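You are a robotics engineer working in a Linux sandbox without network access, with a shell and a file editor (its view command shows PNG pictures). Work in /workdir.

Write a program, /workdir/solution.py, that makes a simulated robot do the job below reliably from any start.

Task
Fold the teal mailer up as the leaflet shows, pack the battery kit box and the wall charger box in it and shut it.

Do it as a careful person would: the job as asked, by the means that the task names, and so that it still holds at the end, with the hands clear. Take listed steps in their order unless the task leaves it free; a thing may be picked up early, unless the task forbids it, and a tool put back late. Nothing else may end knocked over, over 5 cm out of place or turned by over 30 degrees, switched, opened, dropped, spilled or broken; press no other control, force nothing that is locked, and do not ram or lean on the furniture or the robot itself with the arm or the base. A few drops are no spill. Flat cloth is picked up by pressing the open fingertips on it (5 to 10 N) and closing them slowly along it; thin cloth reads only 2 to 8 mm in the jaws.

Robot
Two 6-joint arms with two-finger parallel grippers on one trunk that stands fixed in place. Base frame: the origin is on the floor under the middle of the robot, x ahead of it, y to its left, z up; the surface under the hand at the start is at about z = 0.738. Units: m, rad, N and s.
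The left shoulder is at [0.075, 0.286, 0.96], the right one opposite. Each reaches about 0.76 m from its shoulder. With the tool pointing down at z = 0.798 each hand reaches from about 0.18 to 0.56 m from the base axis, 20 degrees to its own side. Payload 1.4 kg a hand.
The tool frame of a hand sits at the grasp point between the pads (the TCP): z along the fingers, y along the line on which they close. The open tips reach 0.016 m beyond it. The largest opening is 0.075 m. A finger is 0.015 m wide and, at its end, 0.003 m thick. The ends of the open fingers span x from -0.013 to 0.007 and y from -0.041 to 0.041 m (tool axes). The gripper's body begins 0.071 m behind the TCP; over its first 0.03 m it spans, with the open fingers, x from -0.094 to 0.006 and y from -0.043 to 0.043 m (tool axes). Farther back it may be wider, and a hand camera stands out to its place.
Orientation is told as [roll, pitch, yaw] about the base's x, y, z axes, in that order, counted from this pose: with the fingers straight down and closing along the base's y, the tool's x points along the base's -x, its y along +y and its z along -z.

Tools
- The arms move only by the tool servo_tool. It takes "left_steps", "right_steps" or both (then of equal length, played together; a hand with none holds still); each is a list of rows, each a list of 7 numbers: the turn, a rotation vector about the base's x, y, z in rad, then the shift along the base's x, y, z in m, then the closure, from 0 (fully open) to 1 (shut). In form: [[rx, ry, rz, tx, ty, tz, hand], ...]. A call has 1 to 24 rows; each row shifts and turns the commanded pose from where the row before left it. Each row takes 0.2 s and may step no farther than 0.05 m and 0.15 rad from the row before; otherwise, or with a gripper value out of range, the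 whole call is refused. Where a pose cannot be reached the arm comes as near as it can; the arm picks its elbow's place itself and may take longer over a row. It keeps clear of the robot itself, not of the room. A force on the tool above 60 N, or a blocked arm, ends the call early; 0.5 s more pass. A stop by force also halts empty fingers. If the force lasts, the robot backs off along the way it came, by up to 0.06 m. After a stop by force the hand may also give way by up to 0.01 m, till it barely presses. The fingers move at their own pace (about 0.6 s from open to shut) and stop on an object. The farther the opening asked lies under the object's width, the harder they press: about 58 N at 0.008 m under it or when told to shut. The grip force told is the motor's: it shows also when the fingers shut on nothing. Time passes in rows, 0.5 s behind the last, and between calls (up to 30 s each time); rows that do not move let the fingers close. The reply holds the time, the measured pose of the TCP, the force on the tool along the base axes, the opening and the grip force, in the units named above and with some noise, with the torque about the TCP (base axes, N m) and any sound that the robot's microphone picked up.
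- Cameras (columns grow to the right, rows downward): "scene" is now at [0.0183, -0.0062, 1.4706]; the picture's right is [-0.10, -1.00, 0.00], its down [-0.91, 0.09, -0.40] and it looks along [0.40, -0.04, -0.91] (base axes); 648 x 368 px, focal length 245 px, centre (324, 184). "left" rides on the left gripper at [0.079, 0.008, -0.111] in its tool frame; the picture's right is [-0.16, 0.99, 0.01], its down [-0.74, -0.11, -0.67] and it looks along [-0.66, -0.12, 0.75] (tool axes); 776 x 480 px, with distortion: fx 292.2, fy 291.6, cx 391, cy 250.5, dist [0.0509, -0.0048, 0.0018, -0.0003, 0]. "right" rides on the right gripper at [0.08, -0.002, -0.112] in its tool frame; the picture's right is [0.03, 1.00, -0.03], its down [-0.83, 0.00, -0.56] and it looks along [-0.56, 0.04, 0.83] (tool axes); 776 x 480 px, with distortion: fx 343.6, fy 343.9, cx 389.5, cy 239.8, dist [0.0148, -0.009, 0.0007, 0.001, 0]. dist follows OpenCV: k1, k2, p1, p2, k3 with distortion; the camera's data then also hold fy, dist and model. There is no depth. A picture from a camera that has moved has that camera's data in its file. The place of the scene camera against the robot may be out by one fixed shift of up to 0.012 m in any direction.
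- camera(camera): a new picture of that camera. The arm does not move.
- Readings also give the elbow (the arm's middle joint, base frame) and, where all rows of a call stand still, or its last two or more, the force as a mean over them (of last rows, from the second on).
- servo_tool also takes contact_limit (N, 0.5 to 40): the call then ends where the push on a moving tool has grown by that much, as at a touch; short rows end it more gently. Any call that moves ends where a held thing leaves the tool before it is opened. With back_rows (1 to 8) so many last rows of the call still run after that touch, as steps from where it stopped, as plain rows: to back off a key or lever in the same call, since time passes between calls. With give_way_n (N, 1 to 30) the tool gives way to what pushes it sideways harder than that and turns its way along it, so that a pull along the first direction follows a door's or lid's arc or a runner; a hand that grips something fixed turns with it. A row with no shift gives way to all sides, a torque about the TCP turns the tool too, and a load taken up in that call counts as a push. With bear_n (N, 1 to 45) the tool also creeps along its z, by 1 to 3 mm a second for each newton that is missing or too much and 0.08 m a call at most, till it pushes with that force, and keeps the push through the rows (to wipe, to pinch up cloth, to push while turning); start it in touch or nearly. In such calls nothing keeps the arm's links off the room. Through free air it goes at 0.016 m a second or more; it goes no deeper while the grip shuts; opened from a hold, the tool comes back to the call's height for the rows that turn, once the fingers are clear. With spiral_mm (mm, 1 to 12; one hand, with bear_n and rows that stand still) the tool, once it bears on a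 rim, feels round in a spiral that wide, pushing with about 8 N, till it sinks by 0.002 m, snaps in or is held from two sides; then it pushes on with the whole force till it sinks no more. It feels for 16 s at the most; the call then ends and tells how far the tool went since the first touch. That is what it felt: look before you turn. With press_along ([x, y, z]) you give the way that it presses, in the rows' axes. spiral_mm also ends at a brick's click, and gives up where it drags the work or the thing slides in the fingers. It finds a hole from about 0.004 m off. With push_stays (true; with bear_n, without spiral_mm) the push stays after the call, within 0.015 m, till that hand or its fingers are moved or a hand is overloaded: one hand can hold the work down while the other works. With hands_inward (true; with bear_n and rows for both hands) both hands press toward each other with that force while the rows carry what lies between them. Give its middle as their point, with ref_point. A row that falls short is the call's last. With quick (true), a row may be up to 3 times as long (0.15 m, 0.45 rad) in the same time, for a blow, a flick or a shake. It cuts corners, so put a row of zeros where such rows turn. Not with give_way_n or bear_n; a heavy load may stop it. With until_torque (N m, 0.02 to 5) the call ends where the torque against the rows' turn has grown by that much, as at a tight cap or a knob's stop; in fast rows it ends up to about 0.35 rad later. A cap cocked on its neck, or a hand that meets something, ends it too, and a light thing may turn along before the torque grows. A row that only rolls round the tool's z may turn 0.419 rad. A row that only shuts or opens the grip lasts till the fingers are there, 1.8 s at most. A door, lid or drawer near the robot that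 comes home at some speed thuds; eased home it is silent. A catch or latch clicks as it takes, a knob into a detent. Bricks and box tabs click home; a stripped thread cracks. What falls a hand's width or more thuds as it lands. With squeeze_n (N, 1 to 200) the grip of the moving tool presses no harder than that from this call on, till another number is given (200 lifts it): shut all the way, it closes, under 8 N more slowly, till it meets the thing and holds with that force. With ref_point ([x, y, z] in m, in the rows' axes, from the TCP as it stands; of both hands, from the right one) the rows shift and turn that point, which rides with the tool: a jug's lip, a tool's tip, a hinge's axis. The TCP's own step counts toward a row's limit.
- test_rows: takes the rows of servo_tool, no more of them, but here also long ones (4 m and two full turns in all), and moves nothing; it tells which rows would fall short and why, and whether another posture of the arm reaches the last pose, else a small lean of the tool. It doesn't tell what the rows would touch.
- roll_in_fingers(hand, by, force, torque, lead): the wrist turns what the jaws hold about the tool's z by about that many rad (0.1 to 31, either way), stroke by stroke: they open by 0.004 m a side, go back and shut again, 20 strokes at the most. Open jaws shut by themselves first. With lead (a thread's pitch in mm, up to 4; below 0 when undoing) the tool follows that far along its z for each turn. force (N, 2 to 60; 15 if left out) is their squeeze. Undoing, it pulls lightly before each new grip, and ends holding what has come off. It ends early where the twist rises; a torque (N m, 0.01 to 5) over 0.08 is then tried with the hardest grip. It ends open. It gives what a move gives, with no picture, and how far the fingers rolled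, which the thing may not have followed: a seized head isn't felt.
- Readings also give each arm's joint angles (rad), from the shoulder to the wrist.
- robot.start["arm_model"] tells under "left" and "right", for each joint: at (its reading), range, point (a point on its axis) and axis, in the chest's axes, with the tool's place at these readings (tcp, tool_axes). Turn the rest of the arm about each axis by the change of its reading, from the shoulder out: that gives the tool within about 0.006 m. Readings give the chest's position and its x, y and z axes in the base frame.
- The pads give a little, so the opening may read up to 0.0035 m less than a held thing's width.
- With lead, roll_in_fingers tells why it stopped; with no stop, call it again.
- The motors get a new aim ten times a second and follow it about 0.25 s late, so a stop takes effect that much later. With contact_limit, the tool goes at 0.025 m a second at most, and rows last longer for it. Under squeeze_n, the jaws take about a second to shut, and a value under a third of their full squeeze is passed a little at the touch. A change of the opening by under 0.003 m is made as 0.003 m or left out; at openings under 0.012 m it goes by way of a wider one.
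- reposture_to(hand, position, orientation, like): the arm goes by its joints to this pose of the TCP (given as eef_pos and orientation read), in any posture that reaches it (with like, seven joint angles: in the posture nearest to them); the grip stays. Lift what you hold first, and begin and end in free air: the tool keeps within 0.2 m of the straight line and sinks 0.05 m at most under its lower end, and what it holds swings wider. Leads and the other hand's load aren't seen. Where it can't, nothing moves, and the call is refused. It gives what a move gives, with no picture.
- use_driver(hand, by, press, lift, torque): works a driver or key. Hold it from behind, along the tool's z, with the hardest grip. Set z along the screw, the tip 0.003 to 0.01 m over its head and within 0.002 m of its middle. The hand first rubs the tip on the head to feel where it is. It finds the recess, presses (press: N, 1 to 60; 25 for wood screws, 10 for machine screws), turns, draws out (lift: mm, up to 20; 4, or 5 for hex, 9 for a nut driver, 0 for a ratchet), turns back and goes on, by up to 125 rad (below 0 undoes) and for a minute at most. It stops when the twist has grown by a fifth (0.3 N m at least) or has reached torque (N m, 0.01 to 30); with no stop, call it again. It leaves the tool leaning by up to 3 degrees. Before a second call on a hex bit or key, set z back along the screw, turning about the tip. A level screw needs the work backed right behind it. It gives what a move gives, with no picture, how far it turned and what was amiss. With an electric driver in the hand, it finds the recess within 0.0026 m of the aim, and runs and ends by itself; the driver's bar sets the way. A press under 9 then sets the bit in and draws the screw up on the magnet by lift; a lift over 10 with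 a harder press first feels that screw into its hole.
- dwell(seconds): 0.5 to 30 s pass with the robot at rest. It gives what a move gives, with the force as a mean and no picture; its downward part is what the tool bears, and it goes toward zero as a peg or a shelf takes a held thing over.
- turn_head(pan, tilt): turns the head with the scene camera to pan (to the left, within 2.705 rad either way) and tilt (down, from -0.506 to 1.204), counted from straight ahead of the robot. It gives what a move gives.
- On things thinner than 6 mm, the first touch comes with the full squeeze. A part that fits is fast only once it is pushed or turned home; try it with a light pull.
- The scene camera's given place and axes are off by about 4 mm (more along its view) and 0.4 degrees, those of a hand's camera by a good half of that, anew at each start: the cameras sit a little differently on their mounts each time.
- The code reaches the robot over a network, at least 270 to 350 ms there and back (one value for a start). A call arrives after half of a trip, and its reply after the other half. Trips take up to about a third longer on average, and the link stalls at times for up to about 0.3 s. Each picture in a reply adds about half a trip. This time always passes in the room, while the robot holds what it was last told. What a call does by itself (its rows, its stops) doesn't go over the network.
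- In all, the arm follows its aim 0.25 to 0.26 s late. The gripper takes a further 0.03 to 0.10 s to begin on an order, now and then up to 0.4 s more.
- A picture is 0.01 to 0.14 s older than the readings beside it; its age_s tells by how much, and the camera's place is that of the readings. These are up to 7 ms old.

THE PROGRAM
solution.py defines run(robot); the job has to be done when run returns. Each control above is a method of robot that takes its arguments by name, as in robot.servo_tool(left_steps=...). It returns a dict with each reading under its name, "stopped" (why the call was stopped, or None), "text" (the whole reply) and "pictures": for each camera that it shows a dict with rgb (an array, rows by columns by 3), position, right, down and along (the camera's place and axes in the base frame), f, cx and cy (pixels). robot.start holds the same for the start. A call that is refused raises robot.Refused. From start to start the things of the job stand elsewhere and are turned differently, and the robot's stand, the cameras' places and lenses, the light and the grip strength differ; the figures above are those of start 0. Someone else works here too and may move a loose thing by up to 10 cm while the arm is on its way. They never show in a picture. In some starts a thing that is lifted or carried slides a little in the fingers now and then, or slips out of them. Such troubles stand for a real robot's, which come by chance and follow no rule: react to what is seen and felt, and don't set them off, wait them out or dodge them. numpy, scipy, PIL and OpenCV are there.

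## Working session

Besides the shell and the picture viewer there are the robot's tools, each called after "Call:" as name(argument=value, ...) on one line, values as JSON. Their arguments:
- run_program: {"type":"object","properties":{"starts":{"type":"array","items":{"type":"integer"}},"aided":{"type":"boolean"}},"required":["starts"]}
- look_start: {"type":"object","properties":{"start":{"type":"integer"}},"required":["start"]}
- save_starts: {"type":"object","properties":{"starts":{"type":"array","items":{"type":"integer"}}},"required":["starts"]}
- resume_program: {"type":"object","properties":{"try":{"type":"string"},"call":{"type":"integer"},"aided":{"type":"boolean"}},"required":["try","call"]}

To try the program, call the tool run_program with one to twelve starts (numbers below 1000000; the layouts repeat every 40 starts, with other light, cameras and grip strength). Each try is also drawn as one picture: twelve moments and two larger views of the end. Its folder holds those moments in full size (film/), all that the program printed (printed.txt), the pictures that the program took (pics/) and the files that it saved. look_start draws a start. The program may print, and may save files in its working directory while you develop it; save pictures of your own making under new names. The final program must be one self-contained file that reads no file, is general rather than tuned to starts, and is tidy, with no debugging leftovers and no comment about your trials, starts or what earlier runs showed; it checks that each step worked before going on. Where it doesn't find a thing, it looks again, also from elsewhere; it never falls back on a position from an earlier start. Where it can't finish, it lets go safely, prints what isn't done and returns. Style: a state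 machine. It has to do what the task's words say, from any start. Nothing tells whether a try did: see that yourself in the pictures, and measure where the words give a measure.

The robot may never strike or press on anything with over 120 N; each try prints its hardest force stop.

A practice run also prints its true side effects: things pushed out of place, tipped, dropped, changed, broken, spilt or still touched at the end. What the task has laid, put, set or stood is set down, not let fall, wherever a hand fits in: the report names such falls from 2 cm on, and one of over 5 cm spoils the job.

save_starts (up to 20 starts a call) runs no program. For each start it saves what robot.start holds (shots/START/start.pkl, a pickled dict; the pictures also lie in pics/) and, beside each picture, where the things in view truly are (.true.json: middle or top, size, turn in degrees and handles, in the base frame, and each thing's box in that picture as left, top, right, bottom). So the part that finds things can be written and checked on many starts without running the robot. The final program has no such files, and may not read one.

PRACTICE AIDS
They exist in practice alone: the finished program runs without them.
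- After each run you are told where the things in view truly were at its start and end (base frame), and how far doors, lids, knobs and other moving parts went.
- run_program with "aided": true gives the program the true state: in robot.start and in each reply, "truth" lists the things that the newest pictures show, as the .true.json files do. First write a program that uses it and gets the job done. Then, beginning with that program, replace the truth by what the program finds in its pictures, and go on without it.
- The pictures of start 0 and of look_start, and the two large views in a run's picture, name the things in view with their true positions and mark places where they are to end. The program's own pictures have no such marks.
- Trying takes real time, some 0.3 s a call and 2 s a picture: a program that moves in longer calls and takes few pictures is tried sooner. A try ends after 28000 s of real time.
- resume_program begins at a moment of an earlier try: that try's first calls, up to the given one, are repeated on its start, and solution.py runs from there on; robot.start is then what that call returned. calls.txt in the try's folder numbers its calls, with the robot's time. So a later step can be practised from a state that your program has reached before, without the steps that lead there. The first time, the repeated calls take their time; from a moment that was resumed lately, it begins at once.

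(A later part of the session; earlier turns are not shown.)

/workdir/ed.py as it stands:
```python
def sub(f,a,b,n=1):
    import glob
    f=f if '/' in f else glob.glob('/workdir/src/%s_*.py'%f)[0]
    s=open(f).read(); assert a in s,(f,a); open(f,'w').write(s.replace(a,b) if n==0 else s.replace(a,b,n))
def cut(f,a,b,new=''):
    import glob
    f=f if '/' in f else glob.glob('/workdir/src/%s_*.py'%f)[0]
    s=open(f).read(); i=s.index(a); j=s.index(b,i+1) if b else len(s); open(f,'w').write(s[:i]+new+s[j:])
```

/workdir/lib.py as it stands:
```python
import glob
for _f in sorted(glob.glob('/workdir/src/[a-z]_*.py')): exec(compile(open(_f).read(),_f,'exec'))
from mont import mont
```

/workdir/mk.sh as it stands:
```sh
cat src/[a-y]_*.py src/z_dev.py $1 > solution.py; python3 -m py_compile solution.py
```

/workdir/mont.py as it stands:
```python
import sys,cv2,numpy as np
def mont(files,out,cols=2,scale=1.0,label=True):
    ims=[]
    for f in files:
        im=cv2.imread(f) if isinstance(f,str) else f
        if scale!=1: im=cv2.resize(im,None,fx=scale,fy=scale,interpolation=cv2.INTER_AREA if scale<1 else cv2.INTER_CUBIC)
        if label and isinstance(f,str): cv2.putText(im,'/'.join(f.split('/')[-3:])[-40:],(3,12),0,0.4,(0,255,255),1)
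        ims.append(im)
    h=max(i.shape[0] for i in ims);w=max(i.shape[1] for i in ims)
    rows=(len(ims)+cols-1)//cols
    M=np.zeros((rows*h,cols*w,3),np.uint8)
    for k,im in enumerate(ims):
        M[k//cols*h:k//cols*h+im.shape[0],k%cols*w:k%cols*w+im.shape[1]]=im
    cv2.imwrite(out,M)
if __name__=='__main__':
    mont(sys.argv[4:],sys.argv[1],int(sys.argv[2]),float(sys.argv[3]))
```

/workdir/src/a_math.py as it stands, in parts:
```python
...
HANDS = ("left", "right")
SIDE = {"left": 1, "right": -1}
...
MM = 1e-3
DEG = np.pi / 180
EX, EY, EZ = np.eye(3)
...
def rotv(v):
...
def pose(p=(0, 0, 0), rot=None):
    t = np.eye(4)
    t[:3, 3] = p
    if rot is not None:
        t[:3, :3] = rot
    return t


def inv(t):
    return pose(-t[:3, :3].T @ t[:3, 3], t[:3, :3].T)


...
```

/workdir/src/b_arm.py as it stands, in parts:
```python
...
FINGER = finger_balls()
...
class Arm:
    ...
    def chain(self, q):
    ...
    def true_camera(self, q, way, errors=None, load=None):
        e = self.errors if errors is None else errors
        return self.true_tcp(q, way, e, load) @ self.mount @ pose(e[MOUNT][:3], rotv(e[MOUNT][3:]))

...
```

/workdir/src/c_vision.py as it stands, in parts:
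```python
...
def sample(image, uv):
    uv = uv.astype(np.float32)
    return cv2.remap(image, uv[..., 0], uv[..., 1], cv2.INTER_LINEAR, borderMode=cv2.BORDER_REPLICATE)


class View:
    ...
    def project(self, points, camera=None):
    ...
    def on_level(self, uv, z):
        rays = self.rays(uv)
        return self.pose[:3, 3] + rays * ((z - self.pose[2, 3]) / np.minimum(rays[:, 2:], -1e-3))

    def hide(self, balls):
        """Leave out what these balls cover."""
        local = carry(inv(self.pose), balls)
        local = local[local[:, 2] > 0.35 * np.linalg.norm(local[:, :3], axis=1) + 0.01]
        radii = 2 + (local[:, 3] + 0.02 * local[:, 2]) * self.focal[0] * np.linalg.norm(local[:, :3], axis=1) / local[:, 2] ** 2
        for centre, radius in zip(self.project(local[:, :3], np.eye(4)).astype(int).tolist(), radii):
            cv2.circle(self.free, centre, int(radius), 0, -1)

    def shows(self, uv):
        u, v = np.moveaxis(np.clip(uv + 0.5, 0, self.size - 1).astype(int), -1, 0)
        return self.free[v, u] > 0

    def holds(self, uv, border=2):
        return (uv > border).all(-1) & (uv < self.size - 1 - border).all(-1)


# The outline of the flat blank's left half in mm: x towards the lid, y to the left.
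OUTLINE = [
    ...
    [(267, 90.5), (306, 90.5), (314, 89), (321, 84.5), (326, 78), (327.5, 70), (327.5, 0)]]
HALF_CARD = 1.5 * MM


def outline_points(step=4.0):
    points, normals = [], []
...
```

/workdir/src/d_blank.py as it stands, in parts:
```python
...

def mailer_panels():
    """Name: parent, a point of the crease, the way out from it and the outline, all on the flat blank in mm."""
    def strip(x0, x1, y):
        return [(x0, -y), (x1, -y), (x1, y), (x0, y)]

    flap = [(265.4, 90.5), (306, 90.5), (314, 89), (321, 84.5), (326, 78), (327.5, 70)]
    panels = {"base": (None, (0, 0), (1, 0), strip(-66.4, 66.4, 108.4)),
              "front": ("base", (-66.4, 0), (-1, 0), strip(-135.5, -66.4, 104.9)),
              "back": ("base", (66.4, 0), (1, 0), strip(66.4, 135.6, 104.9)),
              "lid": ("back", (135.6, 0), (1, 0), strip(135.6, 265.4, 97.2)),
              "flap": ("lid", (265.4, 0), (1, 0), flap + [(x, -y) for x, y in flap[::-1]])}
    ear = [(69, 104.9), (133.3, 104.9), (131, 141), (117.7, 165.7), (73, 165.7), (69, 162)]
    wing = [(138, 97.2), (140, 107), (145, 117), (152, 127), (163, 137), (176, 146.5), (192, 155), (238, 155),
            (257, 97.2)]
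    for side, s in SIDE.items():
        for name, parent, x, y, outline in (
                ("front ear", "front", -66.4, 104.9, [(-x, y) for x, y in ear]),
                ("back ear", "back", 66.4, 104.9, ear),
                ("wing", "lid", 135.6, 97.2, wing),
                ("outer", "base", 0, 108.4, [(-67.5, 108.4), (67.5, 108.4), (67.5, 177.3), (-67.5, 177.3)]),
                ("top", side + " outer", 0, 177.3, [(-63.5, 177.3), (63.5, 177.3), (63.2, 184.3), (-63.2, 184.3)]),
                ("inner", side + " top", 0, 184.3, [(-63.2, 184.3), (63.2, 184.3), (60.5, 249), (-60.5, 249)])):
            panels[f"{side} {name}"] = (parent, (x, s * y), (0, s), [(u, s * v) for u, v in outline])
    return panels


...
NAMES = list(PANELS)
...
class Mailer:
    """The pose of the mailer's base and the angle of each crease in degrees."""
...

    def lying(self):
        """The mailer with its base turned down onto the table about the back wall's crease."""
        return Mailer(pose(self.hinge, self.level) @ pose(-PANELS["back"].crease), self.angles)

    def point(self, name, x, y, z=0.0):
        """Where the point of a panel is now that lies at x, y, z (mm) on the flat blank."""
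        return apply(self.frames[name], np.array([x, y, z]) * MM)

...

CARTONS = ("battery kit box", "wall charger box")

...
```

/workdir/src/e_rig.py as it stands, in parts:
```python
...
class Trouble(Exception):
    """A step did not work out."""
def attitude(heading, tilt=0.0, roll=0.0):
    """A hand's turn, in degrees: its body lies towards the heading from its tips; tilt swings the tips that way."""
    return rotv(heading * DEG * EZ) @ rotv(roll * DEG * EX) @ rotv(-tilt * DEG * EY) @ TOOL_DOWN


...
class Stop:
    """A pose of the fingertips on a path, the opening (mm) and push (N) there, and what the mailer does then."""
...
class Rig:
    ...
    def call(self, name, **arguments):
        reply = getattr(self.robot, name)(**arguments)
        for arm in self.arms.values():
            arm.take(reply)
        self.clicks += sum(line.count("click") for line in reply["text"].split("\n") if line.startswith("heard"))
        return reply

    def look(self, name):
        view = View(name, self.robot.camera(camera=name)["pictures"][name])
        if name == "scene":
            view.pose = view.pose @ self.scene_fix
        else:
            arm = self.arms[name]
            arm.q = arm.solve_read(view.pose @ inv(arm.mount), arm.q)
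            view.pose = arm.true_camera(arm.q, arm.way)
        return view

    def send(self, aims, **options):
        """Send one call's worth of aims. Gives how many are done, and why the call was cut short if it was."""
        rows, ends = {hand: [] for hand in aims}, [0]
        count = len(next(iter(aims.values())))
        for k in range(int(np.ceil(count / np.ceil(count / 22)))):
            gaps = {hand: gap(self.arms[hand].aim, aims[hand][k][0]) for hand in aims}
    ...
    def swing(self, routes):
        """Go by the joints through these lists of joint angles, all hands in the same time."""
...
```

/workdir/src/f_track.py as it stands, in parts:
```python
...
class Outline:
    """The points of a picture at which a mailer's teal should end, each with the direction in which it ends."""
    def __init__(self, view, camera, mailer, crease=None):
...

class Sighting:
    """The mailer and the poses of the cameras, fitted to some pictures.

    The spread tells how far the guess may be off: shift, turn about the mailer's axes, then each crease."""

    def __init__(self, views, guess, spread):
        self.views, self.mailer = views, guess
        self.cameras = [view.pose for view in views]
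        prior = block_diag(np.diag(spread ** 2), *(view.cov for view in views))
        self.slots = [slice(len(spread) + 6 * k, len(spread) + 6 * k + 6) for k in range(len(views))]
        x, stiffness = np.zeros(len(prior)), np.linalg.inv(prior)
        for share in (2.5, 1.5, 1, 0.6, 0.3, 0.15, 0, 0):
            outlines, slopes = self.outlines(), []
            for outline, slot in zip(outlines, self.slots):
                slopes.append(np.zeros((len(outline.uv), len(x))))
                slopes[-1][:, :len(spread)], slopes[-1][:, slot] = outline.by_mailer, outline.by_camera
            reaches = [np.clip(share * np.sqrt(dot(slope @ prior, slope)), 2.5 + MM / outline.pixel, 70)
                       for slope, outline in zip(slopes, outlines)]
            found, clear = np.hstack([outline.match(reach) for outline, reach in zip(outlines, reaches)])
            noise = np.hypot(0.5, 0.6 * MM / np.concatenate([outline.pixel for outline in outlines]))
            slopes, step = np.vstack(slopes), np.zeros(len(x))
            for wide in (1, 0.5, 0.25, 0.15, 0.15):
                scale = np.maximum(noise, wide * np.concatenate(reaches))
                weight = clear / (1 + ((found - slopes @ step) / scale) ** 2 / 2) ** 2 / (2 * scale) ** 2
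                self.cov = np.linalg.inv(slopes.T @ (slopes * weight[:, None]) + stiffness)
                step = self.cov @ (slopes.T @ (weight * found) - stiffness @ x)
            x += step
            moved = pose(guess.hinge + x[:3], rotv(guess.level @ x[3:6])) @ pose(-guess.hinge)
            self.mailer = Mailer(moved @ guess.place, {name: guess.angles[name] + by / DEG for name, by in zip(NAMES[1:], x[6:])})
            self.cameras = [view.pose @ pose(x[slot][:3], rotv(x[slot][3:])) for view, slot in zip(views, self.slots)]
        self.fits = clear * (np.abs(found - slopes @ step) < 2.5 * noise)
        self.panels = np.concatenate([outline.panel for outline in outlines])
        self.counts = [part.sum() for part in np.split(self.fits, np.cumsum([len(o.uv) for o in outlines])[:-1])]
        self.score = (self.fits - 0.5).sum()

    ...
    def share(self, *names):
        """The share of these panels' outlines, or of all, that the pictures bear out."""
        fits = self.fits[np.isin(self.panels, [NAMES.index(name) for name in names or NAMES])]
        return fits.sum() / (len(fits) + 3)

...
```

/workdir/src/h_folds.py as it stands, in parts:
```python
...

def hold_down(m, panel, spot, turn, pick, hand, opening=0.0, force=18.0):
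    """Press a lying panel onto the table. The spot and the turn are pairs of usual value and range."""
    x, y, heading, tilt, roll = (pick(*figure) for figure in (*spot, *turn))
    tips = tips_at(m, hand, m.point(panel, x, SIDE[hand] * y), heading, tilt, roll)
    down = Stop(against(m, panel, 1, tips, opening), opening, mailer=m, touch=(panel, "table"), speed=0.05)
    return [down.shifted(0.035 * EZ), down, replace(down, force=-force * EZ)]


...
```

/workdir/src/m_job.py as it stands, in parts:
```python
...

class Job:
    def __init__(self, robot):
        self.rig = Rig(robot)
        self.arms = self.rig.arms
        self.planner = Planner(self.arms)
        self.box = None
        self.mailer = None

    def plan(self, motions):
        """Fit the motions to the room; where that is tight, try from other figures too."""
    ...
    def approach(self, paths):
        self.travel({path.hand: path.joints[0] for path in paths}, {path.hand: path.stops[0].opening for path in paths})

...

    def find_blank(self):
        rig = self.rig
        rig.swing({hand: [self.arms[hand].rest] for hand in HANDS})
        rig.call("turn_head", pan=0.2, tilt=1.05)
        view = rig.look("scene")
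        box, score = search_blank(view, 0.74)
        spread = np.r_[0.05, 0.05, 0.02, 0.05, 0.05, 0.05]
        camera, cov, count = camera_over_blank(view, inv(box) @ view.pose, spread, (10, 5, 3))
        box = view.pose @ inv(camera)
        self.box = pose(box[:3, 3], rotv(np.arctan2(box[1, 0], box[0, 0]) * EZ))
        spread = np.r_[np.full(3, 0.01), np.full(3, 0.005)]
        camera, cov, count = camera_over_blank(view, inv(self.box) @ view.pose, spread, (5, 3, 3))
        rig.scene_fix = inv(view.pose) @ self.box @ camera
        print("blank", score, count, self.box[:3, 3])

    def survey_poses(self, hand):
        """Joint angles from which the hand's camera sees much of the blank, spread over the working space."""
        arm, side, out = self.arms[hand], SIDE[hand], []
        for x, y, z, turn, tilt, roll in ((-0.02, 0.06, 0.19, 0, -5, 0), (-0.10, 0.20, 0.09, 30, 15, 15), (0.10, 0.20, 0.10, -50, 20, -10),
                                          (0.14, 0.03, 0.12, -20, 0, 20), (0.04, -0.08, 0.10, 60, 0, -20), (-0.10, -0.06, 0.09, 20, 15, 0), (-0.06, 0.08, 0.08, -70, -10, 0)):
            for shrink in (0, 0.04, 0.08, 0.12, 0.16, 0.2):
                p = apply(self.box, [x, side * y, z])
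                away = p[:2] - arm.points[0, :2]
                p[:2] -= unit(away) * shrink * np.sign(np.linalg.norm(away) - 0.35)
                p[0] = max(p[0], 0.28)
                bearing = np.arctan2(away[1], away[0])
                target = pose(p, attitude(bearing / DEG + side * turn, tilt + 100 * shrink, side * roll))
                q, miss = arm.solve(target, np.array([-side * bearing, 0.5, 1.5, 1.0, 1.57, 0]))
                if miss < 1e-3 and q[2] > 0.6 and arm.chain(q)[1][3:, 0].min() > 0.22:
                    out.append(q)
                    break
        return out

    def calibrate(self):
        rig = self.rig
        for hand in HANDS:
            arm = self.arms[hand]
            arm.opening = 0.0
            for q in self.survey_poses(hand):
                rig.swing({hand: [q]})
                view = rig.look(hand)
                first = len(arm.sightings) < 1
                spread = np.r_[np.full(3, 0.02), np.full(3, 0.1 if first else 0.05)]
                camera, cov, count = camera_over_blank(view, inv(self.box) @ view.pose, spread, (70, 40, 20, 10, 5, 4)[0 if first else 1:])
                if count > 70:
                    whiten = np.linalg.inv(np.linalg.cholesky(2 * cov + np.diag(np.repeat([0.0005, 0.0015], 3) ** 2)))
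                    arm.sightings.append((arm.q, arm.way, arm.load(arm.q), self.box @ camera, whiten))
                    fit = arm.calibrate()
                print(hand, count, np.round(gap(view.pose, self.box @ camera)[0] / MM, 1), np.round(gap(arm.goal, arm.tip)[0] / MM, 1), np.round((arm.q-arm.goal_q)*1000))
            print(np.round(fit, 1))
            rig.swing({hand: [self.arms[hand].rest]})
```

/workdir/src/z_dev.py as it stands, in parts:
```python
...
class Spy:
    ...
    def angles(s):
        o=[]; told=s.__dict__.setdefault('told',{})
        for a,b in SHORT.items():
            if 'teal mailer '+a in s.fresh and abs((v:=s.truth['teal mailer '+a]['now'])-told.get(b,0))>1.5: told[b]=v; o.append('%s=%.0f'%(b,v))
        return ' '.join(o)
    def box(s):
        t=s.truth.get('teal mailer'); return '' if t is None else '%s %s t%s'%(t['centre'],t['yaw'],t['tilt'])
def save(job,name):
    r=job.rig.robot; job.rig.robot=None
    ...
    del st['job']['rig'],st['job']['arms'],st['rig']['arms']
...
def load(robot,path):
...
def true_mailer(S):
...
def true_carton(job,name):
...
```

```bash
cd /workdir && python3 - <<'E'
from ed import *
s=open('src/d_blank.py').read()
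for a,b in (('108.4','108.2'),('97.2','96.9'),('184.3','184.1'),('165.7','166.4'),('249)','250.3)'),(', 155)',', 156)'),('327.5','327'),('90.5','91'),('(69, 104.9)','(70, 104.9)'),('(73, 166.4), (69, 162)','(74, 166.4), (70.8, 163)')): s=s.replace(a,b)
open('src/d_blank.py','w').write(s)
import pickle,numpy as np
A=pickle.load(open('tmp/truth.pkl','rb'))
for s,T in A.items():
    m=T['teal mailer']; hd=(m['yaw']+90+180)%360-180; c=np.array(m['centre'][:2]); R=np.array([[np.cos(np.radians(hd)),np.sin(np.radians(hd))],[-np.sin(np.radians(hd)),np.cos(np.radians(hd))]])
    o='%2d (%d,%d) %d'%(s,*c*100,hd)
    for n in ('battery kit box','wall charger box'):
        if n in T:
            p=np.array(T[n]['centre'][:2]); v=p-[0.06,-0.3]; b=np.degrees(np.arctan2(v[1],v[0]))
            o+=' |%d,%d r%d a%d'%(*p*100,np.hypot(*v)*100,(T[n]['yaw']-b+90)%180-90)
        else: o+=' |-'
    print(o,end='\n' if s%2 else '    ')
E
cat top.py; python3 top.py 0 1 2 3 4 5 6 7 8 9
```

```text
 0 (31,11) -32 |33,-14 r31 a66 |27,-26 r21 a-39     1 (41,20) -42 |56,-13 r53 a30 |42,-13 r40 a48
 2 (39,14) 6 |63,-10 r61 a46 |32,-21 r28 a-80     3 (42,12) -41 |32,-15 r30 a-50 |50,-21 r44 a-45
 4 (39,12) 5 |32,-21 r27 a55 |57,-9 r55 a-1     5 (38,23) 2 |30,-18 r26 a64 |55,-14 r51 a-10
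 6 (40,19) -5 |56,-7 r54 a-50 |36,-14 r33 a10     7 (43,14) 19 |61,-10 r59 a57 |40,-14 r37 a-23
 8 (42,21) -13 |30,-7 r33 a37 |52,-10 r50 a-24     9 (44,15) -43 |36,-17 r32 a15 |61,-17 r56 a-80
10 (31,29) 18 |56,5 r62 a-5 |45,2 r51 a40    11 (37,4) -3 |28,-30 r22 a79 |58,-27 r52 a-16
12 (37,17) 6 |60,-5 r59 a20 |30,-10 r31 a-53    13 (40,16) 5 |39,-14 r37 a41 |49,-14 r46 a-15
14 (31,16) 23 |33,-13 r32 a84 |60,-9 r57 a42    15 (37,14) -10 |58,-19 r53 a-26 |61,-9 r58 a50
16 (42,27) 33 |35,-4 r38 a-61 |62,-7 r60 a58    17 (35,31) -6 |41,-4 r44 a7 |59,8 r66 a9
18 (28,15) -11 |29,-16 r26 a76 |39,-10 r38 a-70    19 (28,15) -20 |52,-9 r50 a-30 |43,-16 r40 a-17
20 (35,30) -9 |36,-3 r40 a66 |54,7 r61 a30    21 (41,16) 10 |61,-12 r58 a26 |44,-17 r40 a70
22 (29,14) 17 |57,0 r59 a-78 |44,-9 r44 a58    23 (31,33) 0 |30,0 r38 a31 |63,5 r67 a-2
24 (42,19) -8 |29,-14 r27 a41 |57,-7 r55 a-18    25 (38,6) -7 |36,-28 r30 a67 |47,-20 r42 a-36
26 (43,15) 17 |32,-10 r32 a-48 |49,-21 r44 a41    27 (33,15) 3 |52,-10 r50 a78 |35,-16 r32 a27
28 (48,11) -63 |33,-20 r28 a66 |48,-23 r42 a-66    29 (38,16) -11 |33,-15 r30 a32 |48,-18 r44 a69
30 (45,14) 30 |45,-9 r44 a9 |62,-12 r59 a81    31 (38,17) -7 |51,-10 r49 a-22 |29,-13 r28 a-4
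32 (43,16) -10 |58,-11 r55 a-37 |45,-16 r41 a53    33 (42,7) -39 |37,-20 r32 a-18 |50,-25 r44 a71
34 (37,25) 7 |38,-9 r38 a-45 |57,-3 r58 a13    35 (41,3) -3 |62,-22 r56 a11 |40,-25 r34 a-23
36 (37,3) -8 |29,-25 r24 a8 |55,-25 r49 a-46    37 (38,19) 44 |65,10 r71 a76 |37,-10 r37 a-57
38 (35,15) 7 |32,-20 r28 a-46 |54,-17 r50 a-57    39 (30,16) 2 |57,-5 r56 a0 |41,-13 r38 a51
from lib import *
import sys,json,glob
ims=[]
for s in map(int,sys.argv[1:]):
    st=pickle.load(open(f'shots/{s}/start.pkl','rb')); v=View('scene',st['pictures']['scene'])
    c=0.004; xs=np.arange(0.95,0.0,-c); ys=np.arange(0.75,-0.6,-c)
    g=np.stack([*np.meshgrid(xs,ys,indexing='ij'),np.full((len(xs),len(ys)),0.74)],-1)
    im=sample(v.rgb,v.project(g))[...,::-1].copy()
    px=lambda p:(int((0.75-p[1])/c),int((0.95-p[0])/c))
    for p in outline_points()[0]: cv2.circle(im,px(p+[0.37,0.06,0]),0,(0,0,255),-1)
    cv2.line(im,px((0.15,0.45)),px((0.15,-0.45)),(255,0,0))
    cv2.putText(im,str(s),(3,15),0,0.5,(0,255,255),1); ims.append(im)
cv2.imwrite('tmp/m.png',np.vstack([np.hstack(ims[i:i+5]) for i in range(0,len(ims),5)]))
```

View /workdir/tmp/m.png

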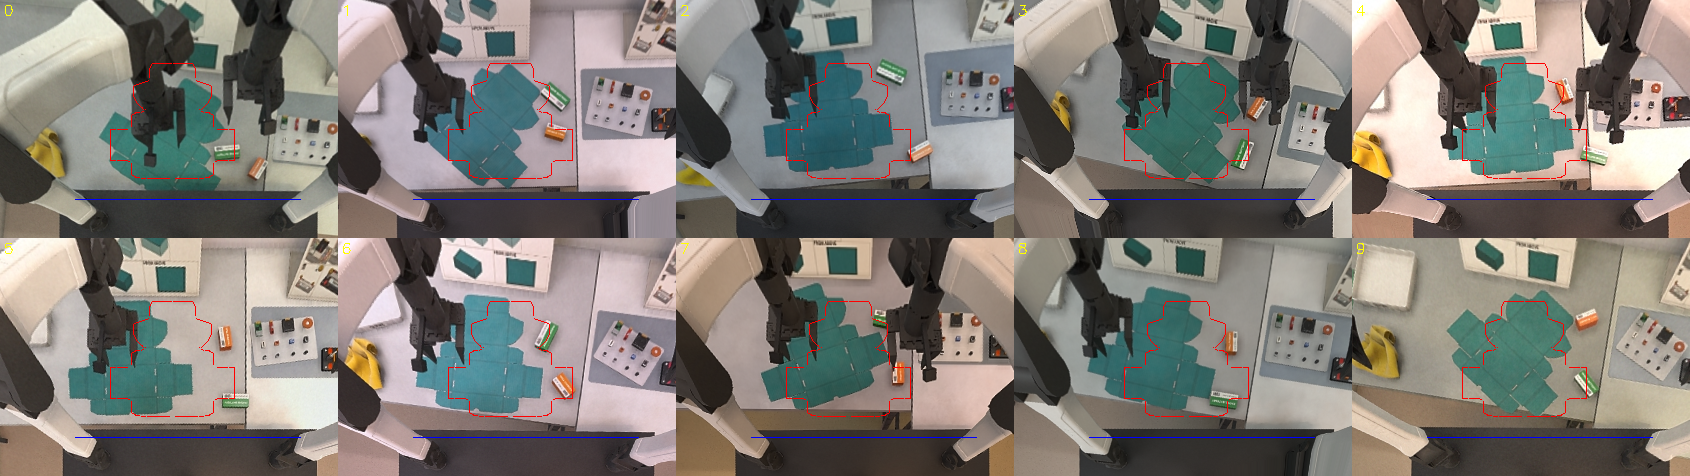

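```bash
cd /workdir && mkdir -p old/v2 && cp src/*.py old/v2/ && python3 - <<'E'
from ed import *
cut('c',"# The outline of the flat blank's left half",None,'')
cut('c','    def holds(self',None,'')
sub('d','def mailer_panels():','HALF_CARD = 1.5 * MM\n\n\ndef mailer_panels():')
sub('d','''    def lying(self):''','''    def turned(self, angle):
        return Mailer(pose(self.place[:3, 3], rotv(angle * EZ) @ self.place[:3, :3]), self.angles)

    def lying(self):''')
open('src/f_track.py','a').write('''

def search_mailer(view, guess):
    """The guess shifted and turned on the table to where its outline best matches the teal in the picture."""
    cell, half, z = 0.005, 72, guess.place[2, 3]
    xs, ys = np.arange(-0.25, 1.1, cell), np.arange(-0.7, 1.0, cell)
    uv = view.project(np.stack([*np.meshgrid(xs, ys, indexing="ij"), np.full((len(xs), len(ys)), z)], -1))
    teal = ((sample(view.teal, uv) > 0.15) & view.shows(uv)).astype(np.float32)

    def matched(mailer):
        outline, kernel = Outline(view, view.pose, mailer), np.zeros((2 * half + 1, 2 * half + 1), np.float32)
        for offset, sign in ((-3.5, 1), (-8, 1), (3.5, -2)):
            spots = view.on_level(outline.uv + offset * outline.across, z) - mailer.place[:3, 3]
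            np.add.at(kernel, tuple(np.clip(np.round(spots[:, :2] / cell), -half, half).astype(int).T + half), sign)
        _, score, _, (j, i) = cv2.minMaxLoc(cv2.matchTemplate(teal, kernel, cv2.TM_CCORR))
        return score / (len(outline.uv) + 1), Mailer(pose([xs[i + half], ys[j + half], z], mailer.place[:3, :3]), mailer.angles)

    return max((matched(guess.turned(turn * DEG)) for turn in range(-180, 180, 3)), key=lambda found: found[0])[1]
''')
sub('e','''            view.pose = arm.true_camera(arm.q, arm.way)
''','''            view.pose = arm.true_camera(arm.q, arm.way)
            doubt = np.interp(len(arm.sightings), [0, 1, 5, 7], [6, 3.5, 2.5, 1])
            view.cov = np.diag(np.repeat([0.003, 0.012], 3) * doubt) ** 2
        for hand, arm in self.arms.items():
            balls, joints = arm.balls(arm.q, arm.width / MM), arm.chain(arm.q)[1]
            view.hide(balls[:2 * len(FINGER) + 25] if hand == name else balls)
            view.hide(np.linspace([*joints[1], 0.05], [*joints[2], 0.05], 8))
''')
sub('h','''def hold_down(''','''def look_at(m, target, distance, heading, pick, hand):
    """Point the hand's camera at a point, so that it shows beyond the fingertips. The heading is the robot's."""
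    turn = attitude(-SIDE[hand] * pick(heading, 30), pick(20, 15))
    eye = target - pick(distance, 80) * MM * (turn @ rotv(-pick(20, 5) * DEG * EY) @ EZ)
    return [Stop(pose(eye, turn) @ pose([-0.08, 0, 0.127]), mailer=m)]


def hold_down(''')
cut('m','    def find_blank','    def survey_poses','''    def find_blank(self):
        """Find the flat blank from the head; the level that it lies on tells how the head's camera sits."""
        rig = self.rig
        for pan in (0.1, 0.5, -0.3):
            rig.call("turn_head", pan=pan, tilt=1.05)
            view = rig.look("scene")
            view.cov = np.diag(np.repeat([0.002, 0.007], 3) ** 2)
            guess = search_mailer(view, Mailer(pose([0.4, 0.1, TABLE_ABOUT])))
            seen = Sighting([view], guess, spread(0.01, 0.05, 0.1, 0.01))
            seen = Sighting([view], seen.mailer.lying(), spread(0.005, 0.02, 0.1, 0.01))
            print("blank", seen.share(), seen.counts, seen.mailer.place[:3, 3] * 1000)
            if seen.share() > 0.55:
                rig.scene_fix = inv(view.pose) @ seen.cameras[0]
                self.mailer = Mailer(seen.mailer.lying().place)
                self.planner.table = self.mailer.place[2, 3] - HALF_CARD
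                self.box = self.mailer.place
                return
        raise Trouble("the flat mailer is not to be seen")

''')
cut('m','''                first = len(arm.sightings) < 1''',None,'''                seen = Sighting([view], self.mailer, spread(1e-5, 1e-5, 0.01, 1e-5, 1e-5))
                if seen.counts[0] > 50 and seen.share() > 0.55:
                    cov = seen.cov[-6:, -6:] + np.diag(np.repeat([0.0005, 0.0015], 3) ** 2)
                    arm.sightings.append((arm.q, arm.way, arm.load(arm.q), seen.cameras[0], np.linalg.inv(np.linalg.cholesky(cov))))
                    fit = arm.calibrate()
                print('%d/%.2f' % (seen.counts[0], seen.share()), end=' ')
            print(np.round(fit, 1))
            rig.swing({hand: [self.arms[hand].rest]})
''')
sub('f','class Sighting:','''def spread(shift, turn, crease, height=0.0005, tilt=0.002):
    """How far a guess of the mailer may be off: in place (m), in turn about its axes (rad) and at each crease (degrees)."""
    return np.r_[shift, shift, height, min(tilt, 0.002), tilt, turn, np.broadcast_to(crease, len(NAMES) - 1) * DEG]


class Sighting:''')
cut('f','''    """The mailer and the poses of the cameras, fitted''','    def __init__(self, views','''    """The mailer and the poses of the cameras, fitted to some pictures."""

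''')
s=open('src/f_track.py').read()
i=s.index('class Sighting'); s=s[:i]+s[i:].replace('spread','doubt'); open('src/f_track.py','w').write(s)
sub('m','class Job:','TABLE_ABOUT = 0.738\n\n\nclass Job:')
E
cat > exp/e26.py <<'E'
def run(robot):
    S=Spy(robot); job=Job(S); rig=job.rig
    rig.swing({hand: [job.arms[hand].rest] for hand in HANDS})
    job.find_blank(); m=job.mailer; job.off=job.box@inv(true_mailer(S).place); V=[]
    def snap(c):
        v=rig.look(c); V.append((c,S.last['pictures'][c],v.pose,v.free))
    snap('scene')
    job.calibrate(); save(job,'cal')
    ps=job.plan({h:partial(look_at,m,m.point('base',30,0,40),400,80) for h in HANDS}); job.approach(ps)
    for c in (*HANDS,'scene'): snap(c)
    for n in CARTONS:
        if n not in S.truth: continue
        ps=job.plan({'right':partial(look_at,m,true_carton(job,n).place[:3,3],280,20)}); job.approach(ps); snap('right')
    pickle.dump(dict(V=V,place=m.place,truth=S.truth,off=job.off),open('data.pkl','wb'))
E
sh mk.sh exp/e26.py; python3 - <<'E'
from lib import *
for s in (0,5,28,37):
    class R:
        start=pickle.load(open(f'shots/{s}/start.pkl','rb'))
        def turn_head(**k): return R.start
        def camera(camera): return R.start
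    t=time.time(); job=Job(R); job.find_blank(); print(job.mailer.heading/DEG,time.time()-t); m=job.mailer
    job.plan({h:partial(look_at,m,m.point('base',30,0,40),400,80) for h in HANDS})
    for h in HANDS:
        v=job.rig.look(h); seen=Sighting([v],m,spread(1e-5, 1e-5, 0.01, 1e-5, 1e-5)); print(seen.counts,seen.share())
E
```

```text
blank 0.6651792597134136 [np.float64(137.0269275009632)] [318.9 111.3 737.3]
-32.468963385205974 0.5348536968231201
plan l[80,20,400,20] r[80,20,400,20] B-135@0 c0.0
[np.float64(197.33363091759384)] 0.9352304782824352
[np.float64(159.89627754688263)] 0.9809587579563351
blank 0.9328738252765366 [np.float64(208.9637368619442)] [387.5 235.4 724.4]
1.8736323260572385 0.6496155261993408
plan l[76,20,388,20] r[78,23,400,20] B-138@0 c0.3
[np.float64(235.01139446347952)] 0.9325848986646013
[np.float64(131.24480251967907)] 0.9374628751405648
blank 0.9466715596425228 [np.float64(295.3615266084671)] [482.  103.6 729.2]
-63.543520241112546 0.6961207389831543
plan l[78,20,396,20] r[77,21,398,20] B-137@0 c0.3
[np.float64(167.81217196583748)] 0.9271390716344612
[np.float64(114.0)] 0.9421487603305785
blank 0.9013398471183347 [np.float64(239.75639933347702)] [385.1 198.6 749. ]
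43.798736342627336 0.6739873886108398
plan l[73,20,379,20] r[78,23,399,20] B-131@0 c0.7
[np.float64(183.1059698164463)] 0.9294719280022655
[np.float64(55.0)] 0.9166666666666666
```

Call:
run_program(starts=[0,2,5,9,10,15,16,18,22,23,28,37], aided=true)

```text
start 0: the program crashed; ended at 91 s after 43 calls; force stops 0; side effects: none; picture: runs/064_start0/film.png
truly, at the start (base frame, m): teal mailer middle [0.318, 0.116, 0.74], turned -122.0 degrees; battery kit box middle [0.339, -0.149, 0.747], turned 95.0 degrees; teal mailer inside top [0.321, 0.114, 0.741], turned -122.0 degrees; wall charger box middle [0.273, -0.269, 0.751], turned -31.0 degrees; teal mailer right outer wall middle [0.242, -0.005, 0.74], turned to 0.0 degrees (shut 90.0, open 0.0); teal mailer right front ear middle [0.162, 0.055, 0.74], turned to -0.0 degrees (shut 90.0, open 0.0); teal mailer front wall middle [0.233, 0.169, 0.74], turned to 0.0 degrees (shut 90.0, open 0.0); teal mailer right wall top middle [0.222, -0.037, 0.74], turned to 0.0 degrees (shut 90.0, open 0.0); teal mailer right back ear middle [0.331, -0.051, 0.74], turned to 0.0 degrees (shut 90.0, open 0.0); teal mailer back wall middle [0.404, 0.062, 0.74], turned to -0.0 degrees (shut 90.0, open 0.0); teal mailer right inner wall middle [0.202, -0.069, 0.74], turned to 0.0 degrees (shut 90.0, open 0.0); teal mailer right lid wing middle [0.423, -0.095, 0.74], turned to 0.0 degrees (shut 90.0, open 0.0); teal mailer left outer wall middle [0.394, 0.237, 0.74], turned to 0.0 degrees (shut 90.0, open 0.0); teal mailer left front ear middle [0.305, 0.283, 0.74], turned to -0.0 degrees (shut 90.0, open 0.0); teal mailer lid middle [0.488, 0.009, 0.74], turned to -0.0 degrees (shut 90.0, open 0.0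); teal mailer left back ear middle [0.474, 0.177, 0.74], turned to 0.0 degrees (shut 90.0, open 0.0)
truly, at the end (base frame, m): teal mailer middle [0.318, 0.116, 0.74], turned -122.0 degrees; battery kit box middle [0.339, -0.149, 0.747], turned 95.0 degrees; teal mailer inside top [0.321, 0.114, 0.741], turned -122.0 degrees; wall charger box middle [0.273, -0.269, 0.751], turned -31.0 degrees; camera module middle [0.337, -0.369, 0.755], turned -97.0 degrees; teal mailer right inner wall middle [0.202, -0.069, 0.74], turned to 0.0 degrees (shut 90.0, open 0.0); earpiece middle [0.387, -0.375, 0.755], turned -97.0 degrees; camera module middle [0.332, -0.419, 0.755], turned -97.0 degrees; teal mailer right back ear middle [0.331, -0.051, 0.74], turned to 0.0 degrees (shut 90.0, open 0.0); teal mailer right wall top middle [0.222, -0.037, 0.74], turned to 0.0 degrees (shut 90.0, open 0.0); teal mailer right lid wing middle [0.423, -0.095, 0.74], turned to 0.0 degrees (shut 90.0, open 0.0); vibration motor middle [0.381, -0.427, 0.755], turned -97.0 degrees; teal mailer right outer wall middle [0.242, -0.005, 0.74], turned to 0.0 degrees (shut 90.0, open 0.0); logic board middle [0.455, -0.372, 0.754], turned -97.0 degrees; teal mailer left front ear middle [0.305, 0.283, 0.74], turned to -0.0 degrees (shut 90.0, open 0.0); teal mailer left outer wall middle [0.394, 0.237, 0.74], turned to 0.0 degrees (shut 90.0, open 0.0)
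truly, parts that move: teal mailer right outer wall turns from 90 (shut) to 0 (open) degrees: 0 at the start, 0 to 0 on the way, 0 at the end; teal mailer right front ear turns from 90 (shut) to 0 (open) degrees: -0 at the start, -0 to -0 on the way, -0 at the end; teal mailer front wall turns from 90 (shut) to 0 (open) degrees: 0 at the start, 0 to 0 on the way, 0 at the end; teal mailer right wall top turns from 90 (shut) to 0 (open) degrees: 0 at the start, 0 to 0 on the way, 0 at the end; teal mailer right back ear turns from 90 (shut) to 0 (open) degrees: 0 at the start, 0 to 0 on the way, 0 at the end; teal mailer back wall turns from 90 (shut) to 0 (open) degrees: -0 at the start, -0 to -0 on the way, -0 at the end; teal mailer right inner wall turns from 90 (shut) to 0 (open) degrees: 0 at the start, 0 to 0 on the way, 0 at the end; teal mailer right lid wing turns from 90 (shut) to 0 (open) degrees: 0 at the start, 0 to 0 on the way, 0 at the end
blank 0.804428679000143 [np.float64(250.1773191690445)] [317.9 110.8 737.4]
208/0.89 103/0.91 159/0.95 123/0.96 126/0.89 155/0.77 155/0.86 [0.4 0.2 0.2 0.3 0.3 0.3 0.3]
189/0.87 217/0.94 200/0.85 99/0.86 123/0.91 126/0.88 153/0.88 [0.6 0.3 0.3 0.3 0.4 0.4 0.4]
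CHECKPOINT cal 35
plan l[80,20,400,20] r[80,20,400,20] B-135@0 c0.2
plan r[20,20,280,20] B-273@0 c0.0
plan r[21,19,283,20] B-408@0 c0.1
   [43] right hand out of reach, approached as far as the arm can: row 3 (row 3: the arm would meet the robot's body; short by 0.016 m and 0.0 rad)
cut [('left', array([-0.1,  0. , -2.2])), ('right', array([ 1.9,  0.8, -0.2]))]
Traceback (most recent call last):
  File "solution.py", line 1664, in run
    ps=job.plan({'right':partial(look_at,m,true_carton(job,n).place[:3,3],280,20)}); job.approach(ps); snap('right')
                                                                                     ~~~~~~~~~~~~^^^^
  File "solution.py", line 1437, in approach
    self.travel({path.hand: path.joints[0] for path in paths}, {path.hand: path.stops[0].opening for path in paths})
    ~~~~~~~~~~~^^^^^^^^^^^^^^^^^^^^^^^^^^^^^^^^^^^^^^^^^^^^^^^^^^^^^^^^^^^^^^^^^^^^^^^^^^^^^^^^^^^^^^^^^^^^^^^^^^^^^
  File "solution.py", line 1429, in travel
    waiting = [hand for hand, q in goals.items() if not go(hand, q)]
                                                        ~~^^^^^^^^^
  File "solution.py", line 1424, in go
    self.rig.swing({hand: route})
    ~~~~~~~~~~~~~~^^^^^^^^^^^^^^^
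  File "solution.py", line 727, in swing
    self.play(rows)
    ~~~~~~~~~^^^^^^
  File "solution.py", line 636, in play
    raise Trouble(why)
<run_path>.Trouble: right hand out of reach, approached as far as the arm can: row 3 (row 3: the arm would meet the robot's body; short by 0.016 m and 0.0 rad)

start 2: the program ran to its end; ended at 93 s after 44 calls; force stops 0; side effects: none; picture: runs/064_start2/film.png
truly, at the start (base frame, m): teal mailer middle [0.398, 0.146, 0.751], turned -84.0 degrees; battery kit box middle [0.638, -0.102, 0.758], turned -115.0 degrees; teal mailer inside top [0.402, 0.147, 0.752], turned -84.0 degrees; wall charger box middle [0.327, -0.211, 0.763], turned 118.0 degrees; teal mailer front wall middle [0.298, 0.136, 0.751], turned to 0.0 degrees (shut 90.0, open 0.0); teal mailer left front ear middle [0.285, 0.27, 0.751], turned to -0.0 degrees (shut 90.0, open 0.0); teal mailer left outer wall middle [0.383, 0.288, 0.751], turned to 0.0 degrees (shut 90.0, open 0.0); teal mailer back wall middle [0.499, 0.156, 0.751], turned to -0.0 degrees (shut 90.0, open 0.0); teal mailer left wall top middle [0.38, 0.326, 0.751], turned to 0.0 degrees (shut 90.0, open 0.0); teal mailer left back ear middle [0.483, 0.291, 0.751], turned to 0.0 degrees (shut 90.0, open 0.0); teal mailer right front ear middle [0.313, 0.002, 0.751], turned to -0.0 degrees (shut 90.0, open 0.0); teal mailer left inner wall middle [0.376, 0.363, 0.751], turned to 0.0 degrees (shut 90.0, open 0.0); teal mailer right outer wall middle [0.413, 0.004, 0.751], turned to 0.0 degrees (shut 90.0, open 0.0); teal mailer right wall top middle [0.417, -0.034, 0.751], turned to 0.0 degrees (shut 90.0, open 0.0); teal mailer right back ear middle [0.511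, 0.022, 0.751], turned to 0.0 degrees (shut 90.0, open 0.0); teal mailer lid middle [0.598, 0.167, 0.751], turned to -0.0 degrees (shut 90.0, open 0.0)
truly, at the end (base frame, m): teal mailer middle [0.398, 0.146, 0.751], turned -84.0 degrees; battery kit box middle [0.638, -0.102, 0.758], turned -115.0 degrees; teal mailer inside top [0.402, 0.147, 0.752], turned -84.0 degrees; wall charger box middle [0.327, -0.211, 0.763], turned 118.0 degrees; teal mailer right inner wall middle [0.42, -0.071, 0.751], turned to 0.0 degrees (shut 90.0, open 0.0); teal mailer left outer wall middle [0.383, 0.288, 0.751], turned to 0.0 degrees (shut 90.0, open 0.0); teal mailer left wall top middle [0.38, 0.326, 0.751], turned to 0.0 degrees (shut 90.0, open 0.0); teal mailer left inner wall middle [0.376, 0.363, 0.751], turned to 0.0 degrees (shut 90.0, open 0.0); camera module middle [0.498, -0.328, 0.768], turned -92.0 degrees; teal mailer left back ear middle [0.483, 0.291, 0.751], turned to 0.0 degrees (shut 90.0, open 0.0); teal mailer right front ear middle [0.313, 0.002, 0.751], turned to -0.0 degrees (shut 90.0, open 0.0); teal mailer right wall top middle [0.417, -0.034, 0.751], turned to 0.0 degrees (shut 90.0, open 0.0); teal mailer left front ear middle [0.285, 0.27, 0.751], turned to -0.0 degrees (shut 90.0, open 0.0); camera module middle [0.496, -0.373, 0.768], turned -92.0 degrees; teal mailer right outer wall middle [0.413, 0.004, 0.751], turned to 0.0 degrees (shut 90.0, open 0.0); teal mailer back wall middle [0.499, 0.156, 0.751], turned to -0.0 degrees (shut 90.0, open 0.0)
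truly, parts that move: teal mailer front wall turns from 90 (shut) to 0 (open) degrees: 0 at the start, 0 to 0 on the way, 0 at the end; teal mailer left front ear turns from 90 (shut) to 0 (open) degrees: -0 at the start, -0 to -0 on the way, -0 at the end; teal mailer left outer wall turns from 90 (shut) to 0 (open) degrees: 0 at the start, 0 to 0 on the way, 0 at the end; teal mailer back wall turns from 90 (shut) to 0 (open) degrees: -0 at the start, -0 to -0 on the way, -0 at the end; teal mailer left wall top turns from 90 (shut) to 0 (open) degrees: 0 at the start, 0 to 0 on the way, 0 at the end; teal mailer left back ear turns from 90 (shut) to 0 (open) degrees: 0 at the start, 0 to 0 on the way, 0 at the end; teal mailer right front ear turns from 90 (shut) to 0 (open) degrees: -0 at the start, -0 to -0 on the way, -0 at the end; teal mailer left inner wall turns from 90 (shut) to 0 (open) degrees: 0 at the start, 0 to 0 on the way, 0 at the end
blank 0.970337868901728 [np.float64(297.8937257528305)] [407.6 141.7 749.8]
210/0.92 119/0.86 211/0.96 133/0.97 103/0.83 154/0.90 109/0.86 [0.6 0.3 0.5 0.4 0.5 0.3 0.4]
221/0.90 124/0.79 240/0.91 185/0.90 140/0.85 169/0.83 113/0.86 [0.6 0.4 0.4 0.3 0.5 0.5 0.3]
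CHECKPOINT cal 35
plan l[78,20,394,20] r[79,21,399,20] B-130@0 c0.1
plan r[20,20,280,20] B-318@0 c0.0
plan r[20,20,280,20] B-396@0 c0.0

start 5: the program ran to its end; ended at 91 s after 44 calls; force stops 0; side effects: none; picture: runs/064_start5/film.png
truly, at the start (base frame, m): teal mailer middle [0.388, 0.237, 0.735], turned -88.0 degrees; battery kit box middle [0.305, -0.188, 0.743], turned 89.0 degrees; teal mailer inside top [0.392, 0.237, 0.736], turned -88.0 degrees; wall charger box middle [0.553, -0.145, 0.746], turned -173.0 degrees; teal mailer front wall middle [0.287, 0.234, 0.735], turned to 0.0 degrees (shut 90.0, open 0.0); teal mailer right front ear middle [0.293, 0.099, 0.735], turned to -0.0 degrees (shut 90.0, open 0.0); teal mailer right outer wall middle [0.393, 0.094, 0.735], turned to 0.0 degrees (shut 90.0, open 0.0); teal mailer back wall middle [0.489, 0.24, 0.735], turned to -0.0 degrees (shut 90.0, open 0.0); teal mailer right wall top middle [0.394, 0.056, 0.735], turned to 0.0 degrees (shut 90.0, open 0.0); teal mailer left front ear middle [0.284, 0.368, 0.735], turned to -0.0 degrees (shut 90.0, open 0.0); teal mailer left outer wall middle [0.383, 0.38, 0.735], turned to 0.0 degrees (shut 90.0, open 0.0); teal mailer right back ear middle [0.492, 0.105, 0.735], turned to 0.0 degrees (shut 90.0, open 0.0); teal mailer right inner wall middle [0.395, 0.019, 0.735], turned to 0.0 degrees (shut 90.0, open 0.0); teal mailer left wall top middle [0.382, 0.418, 0.735], turned to 0.0 degrees (shut 90.0, open 0.0); teal mailer left back ear middle [0.483, 0.375, 0.735], turned to 0.0 degrees (shut 90.0, open 0.0); lens ring middle [0.491, -0.418, 0.749], turned -83.0 degrees
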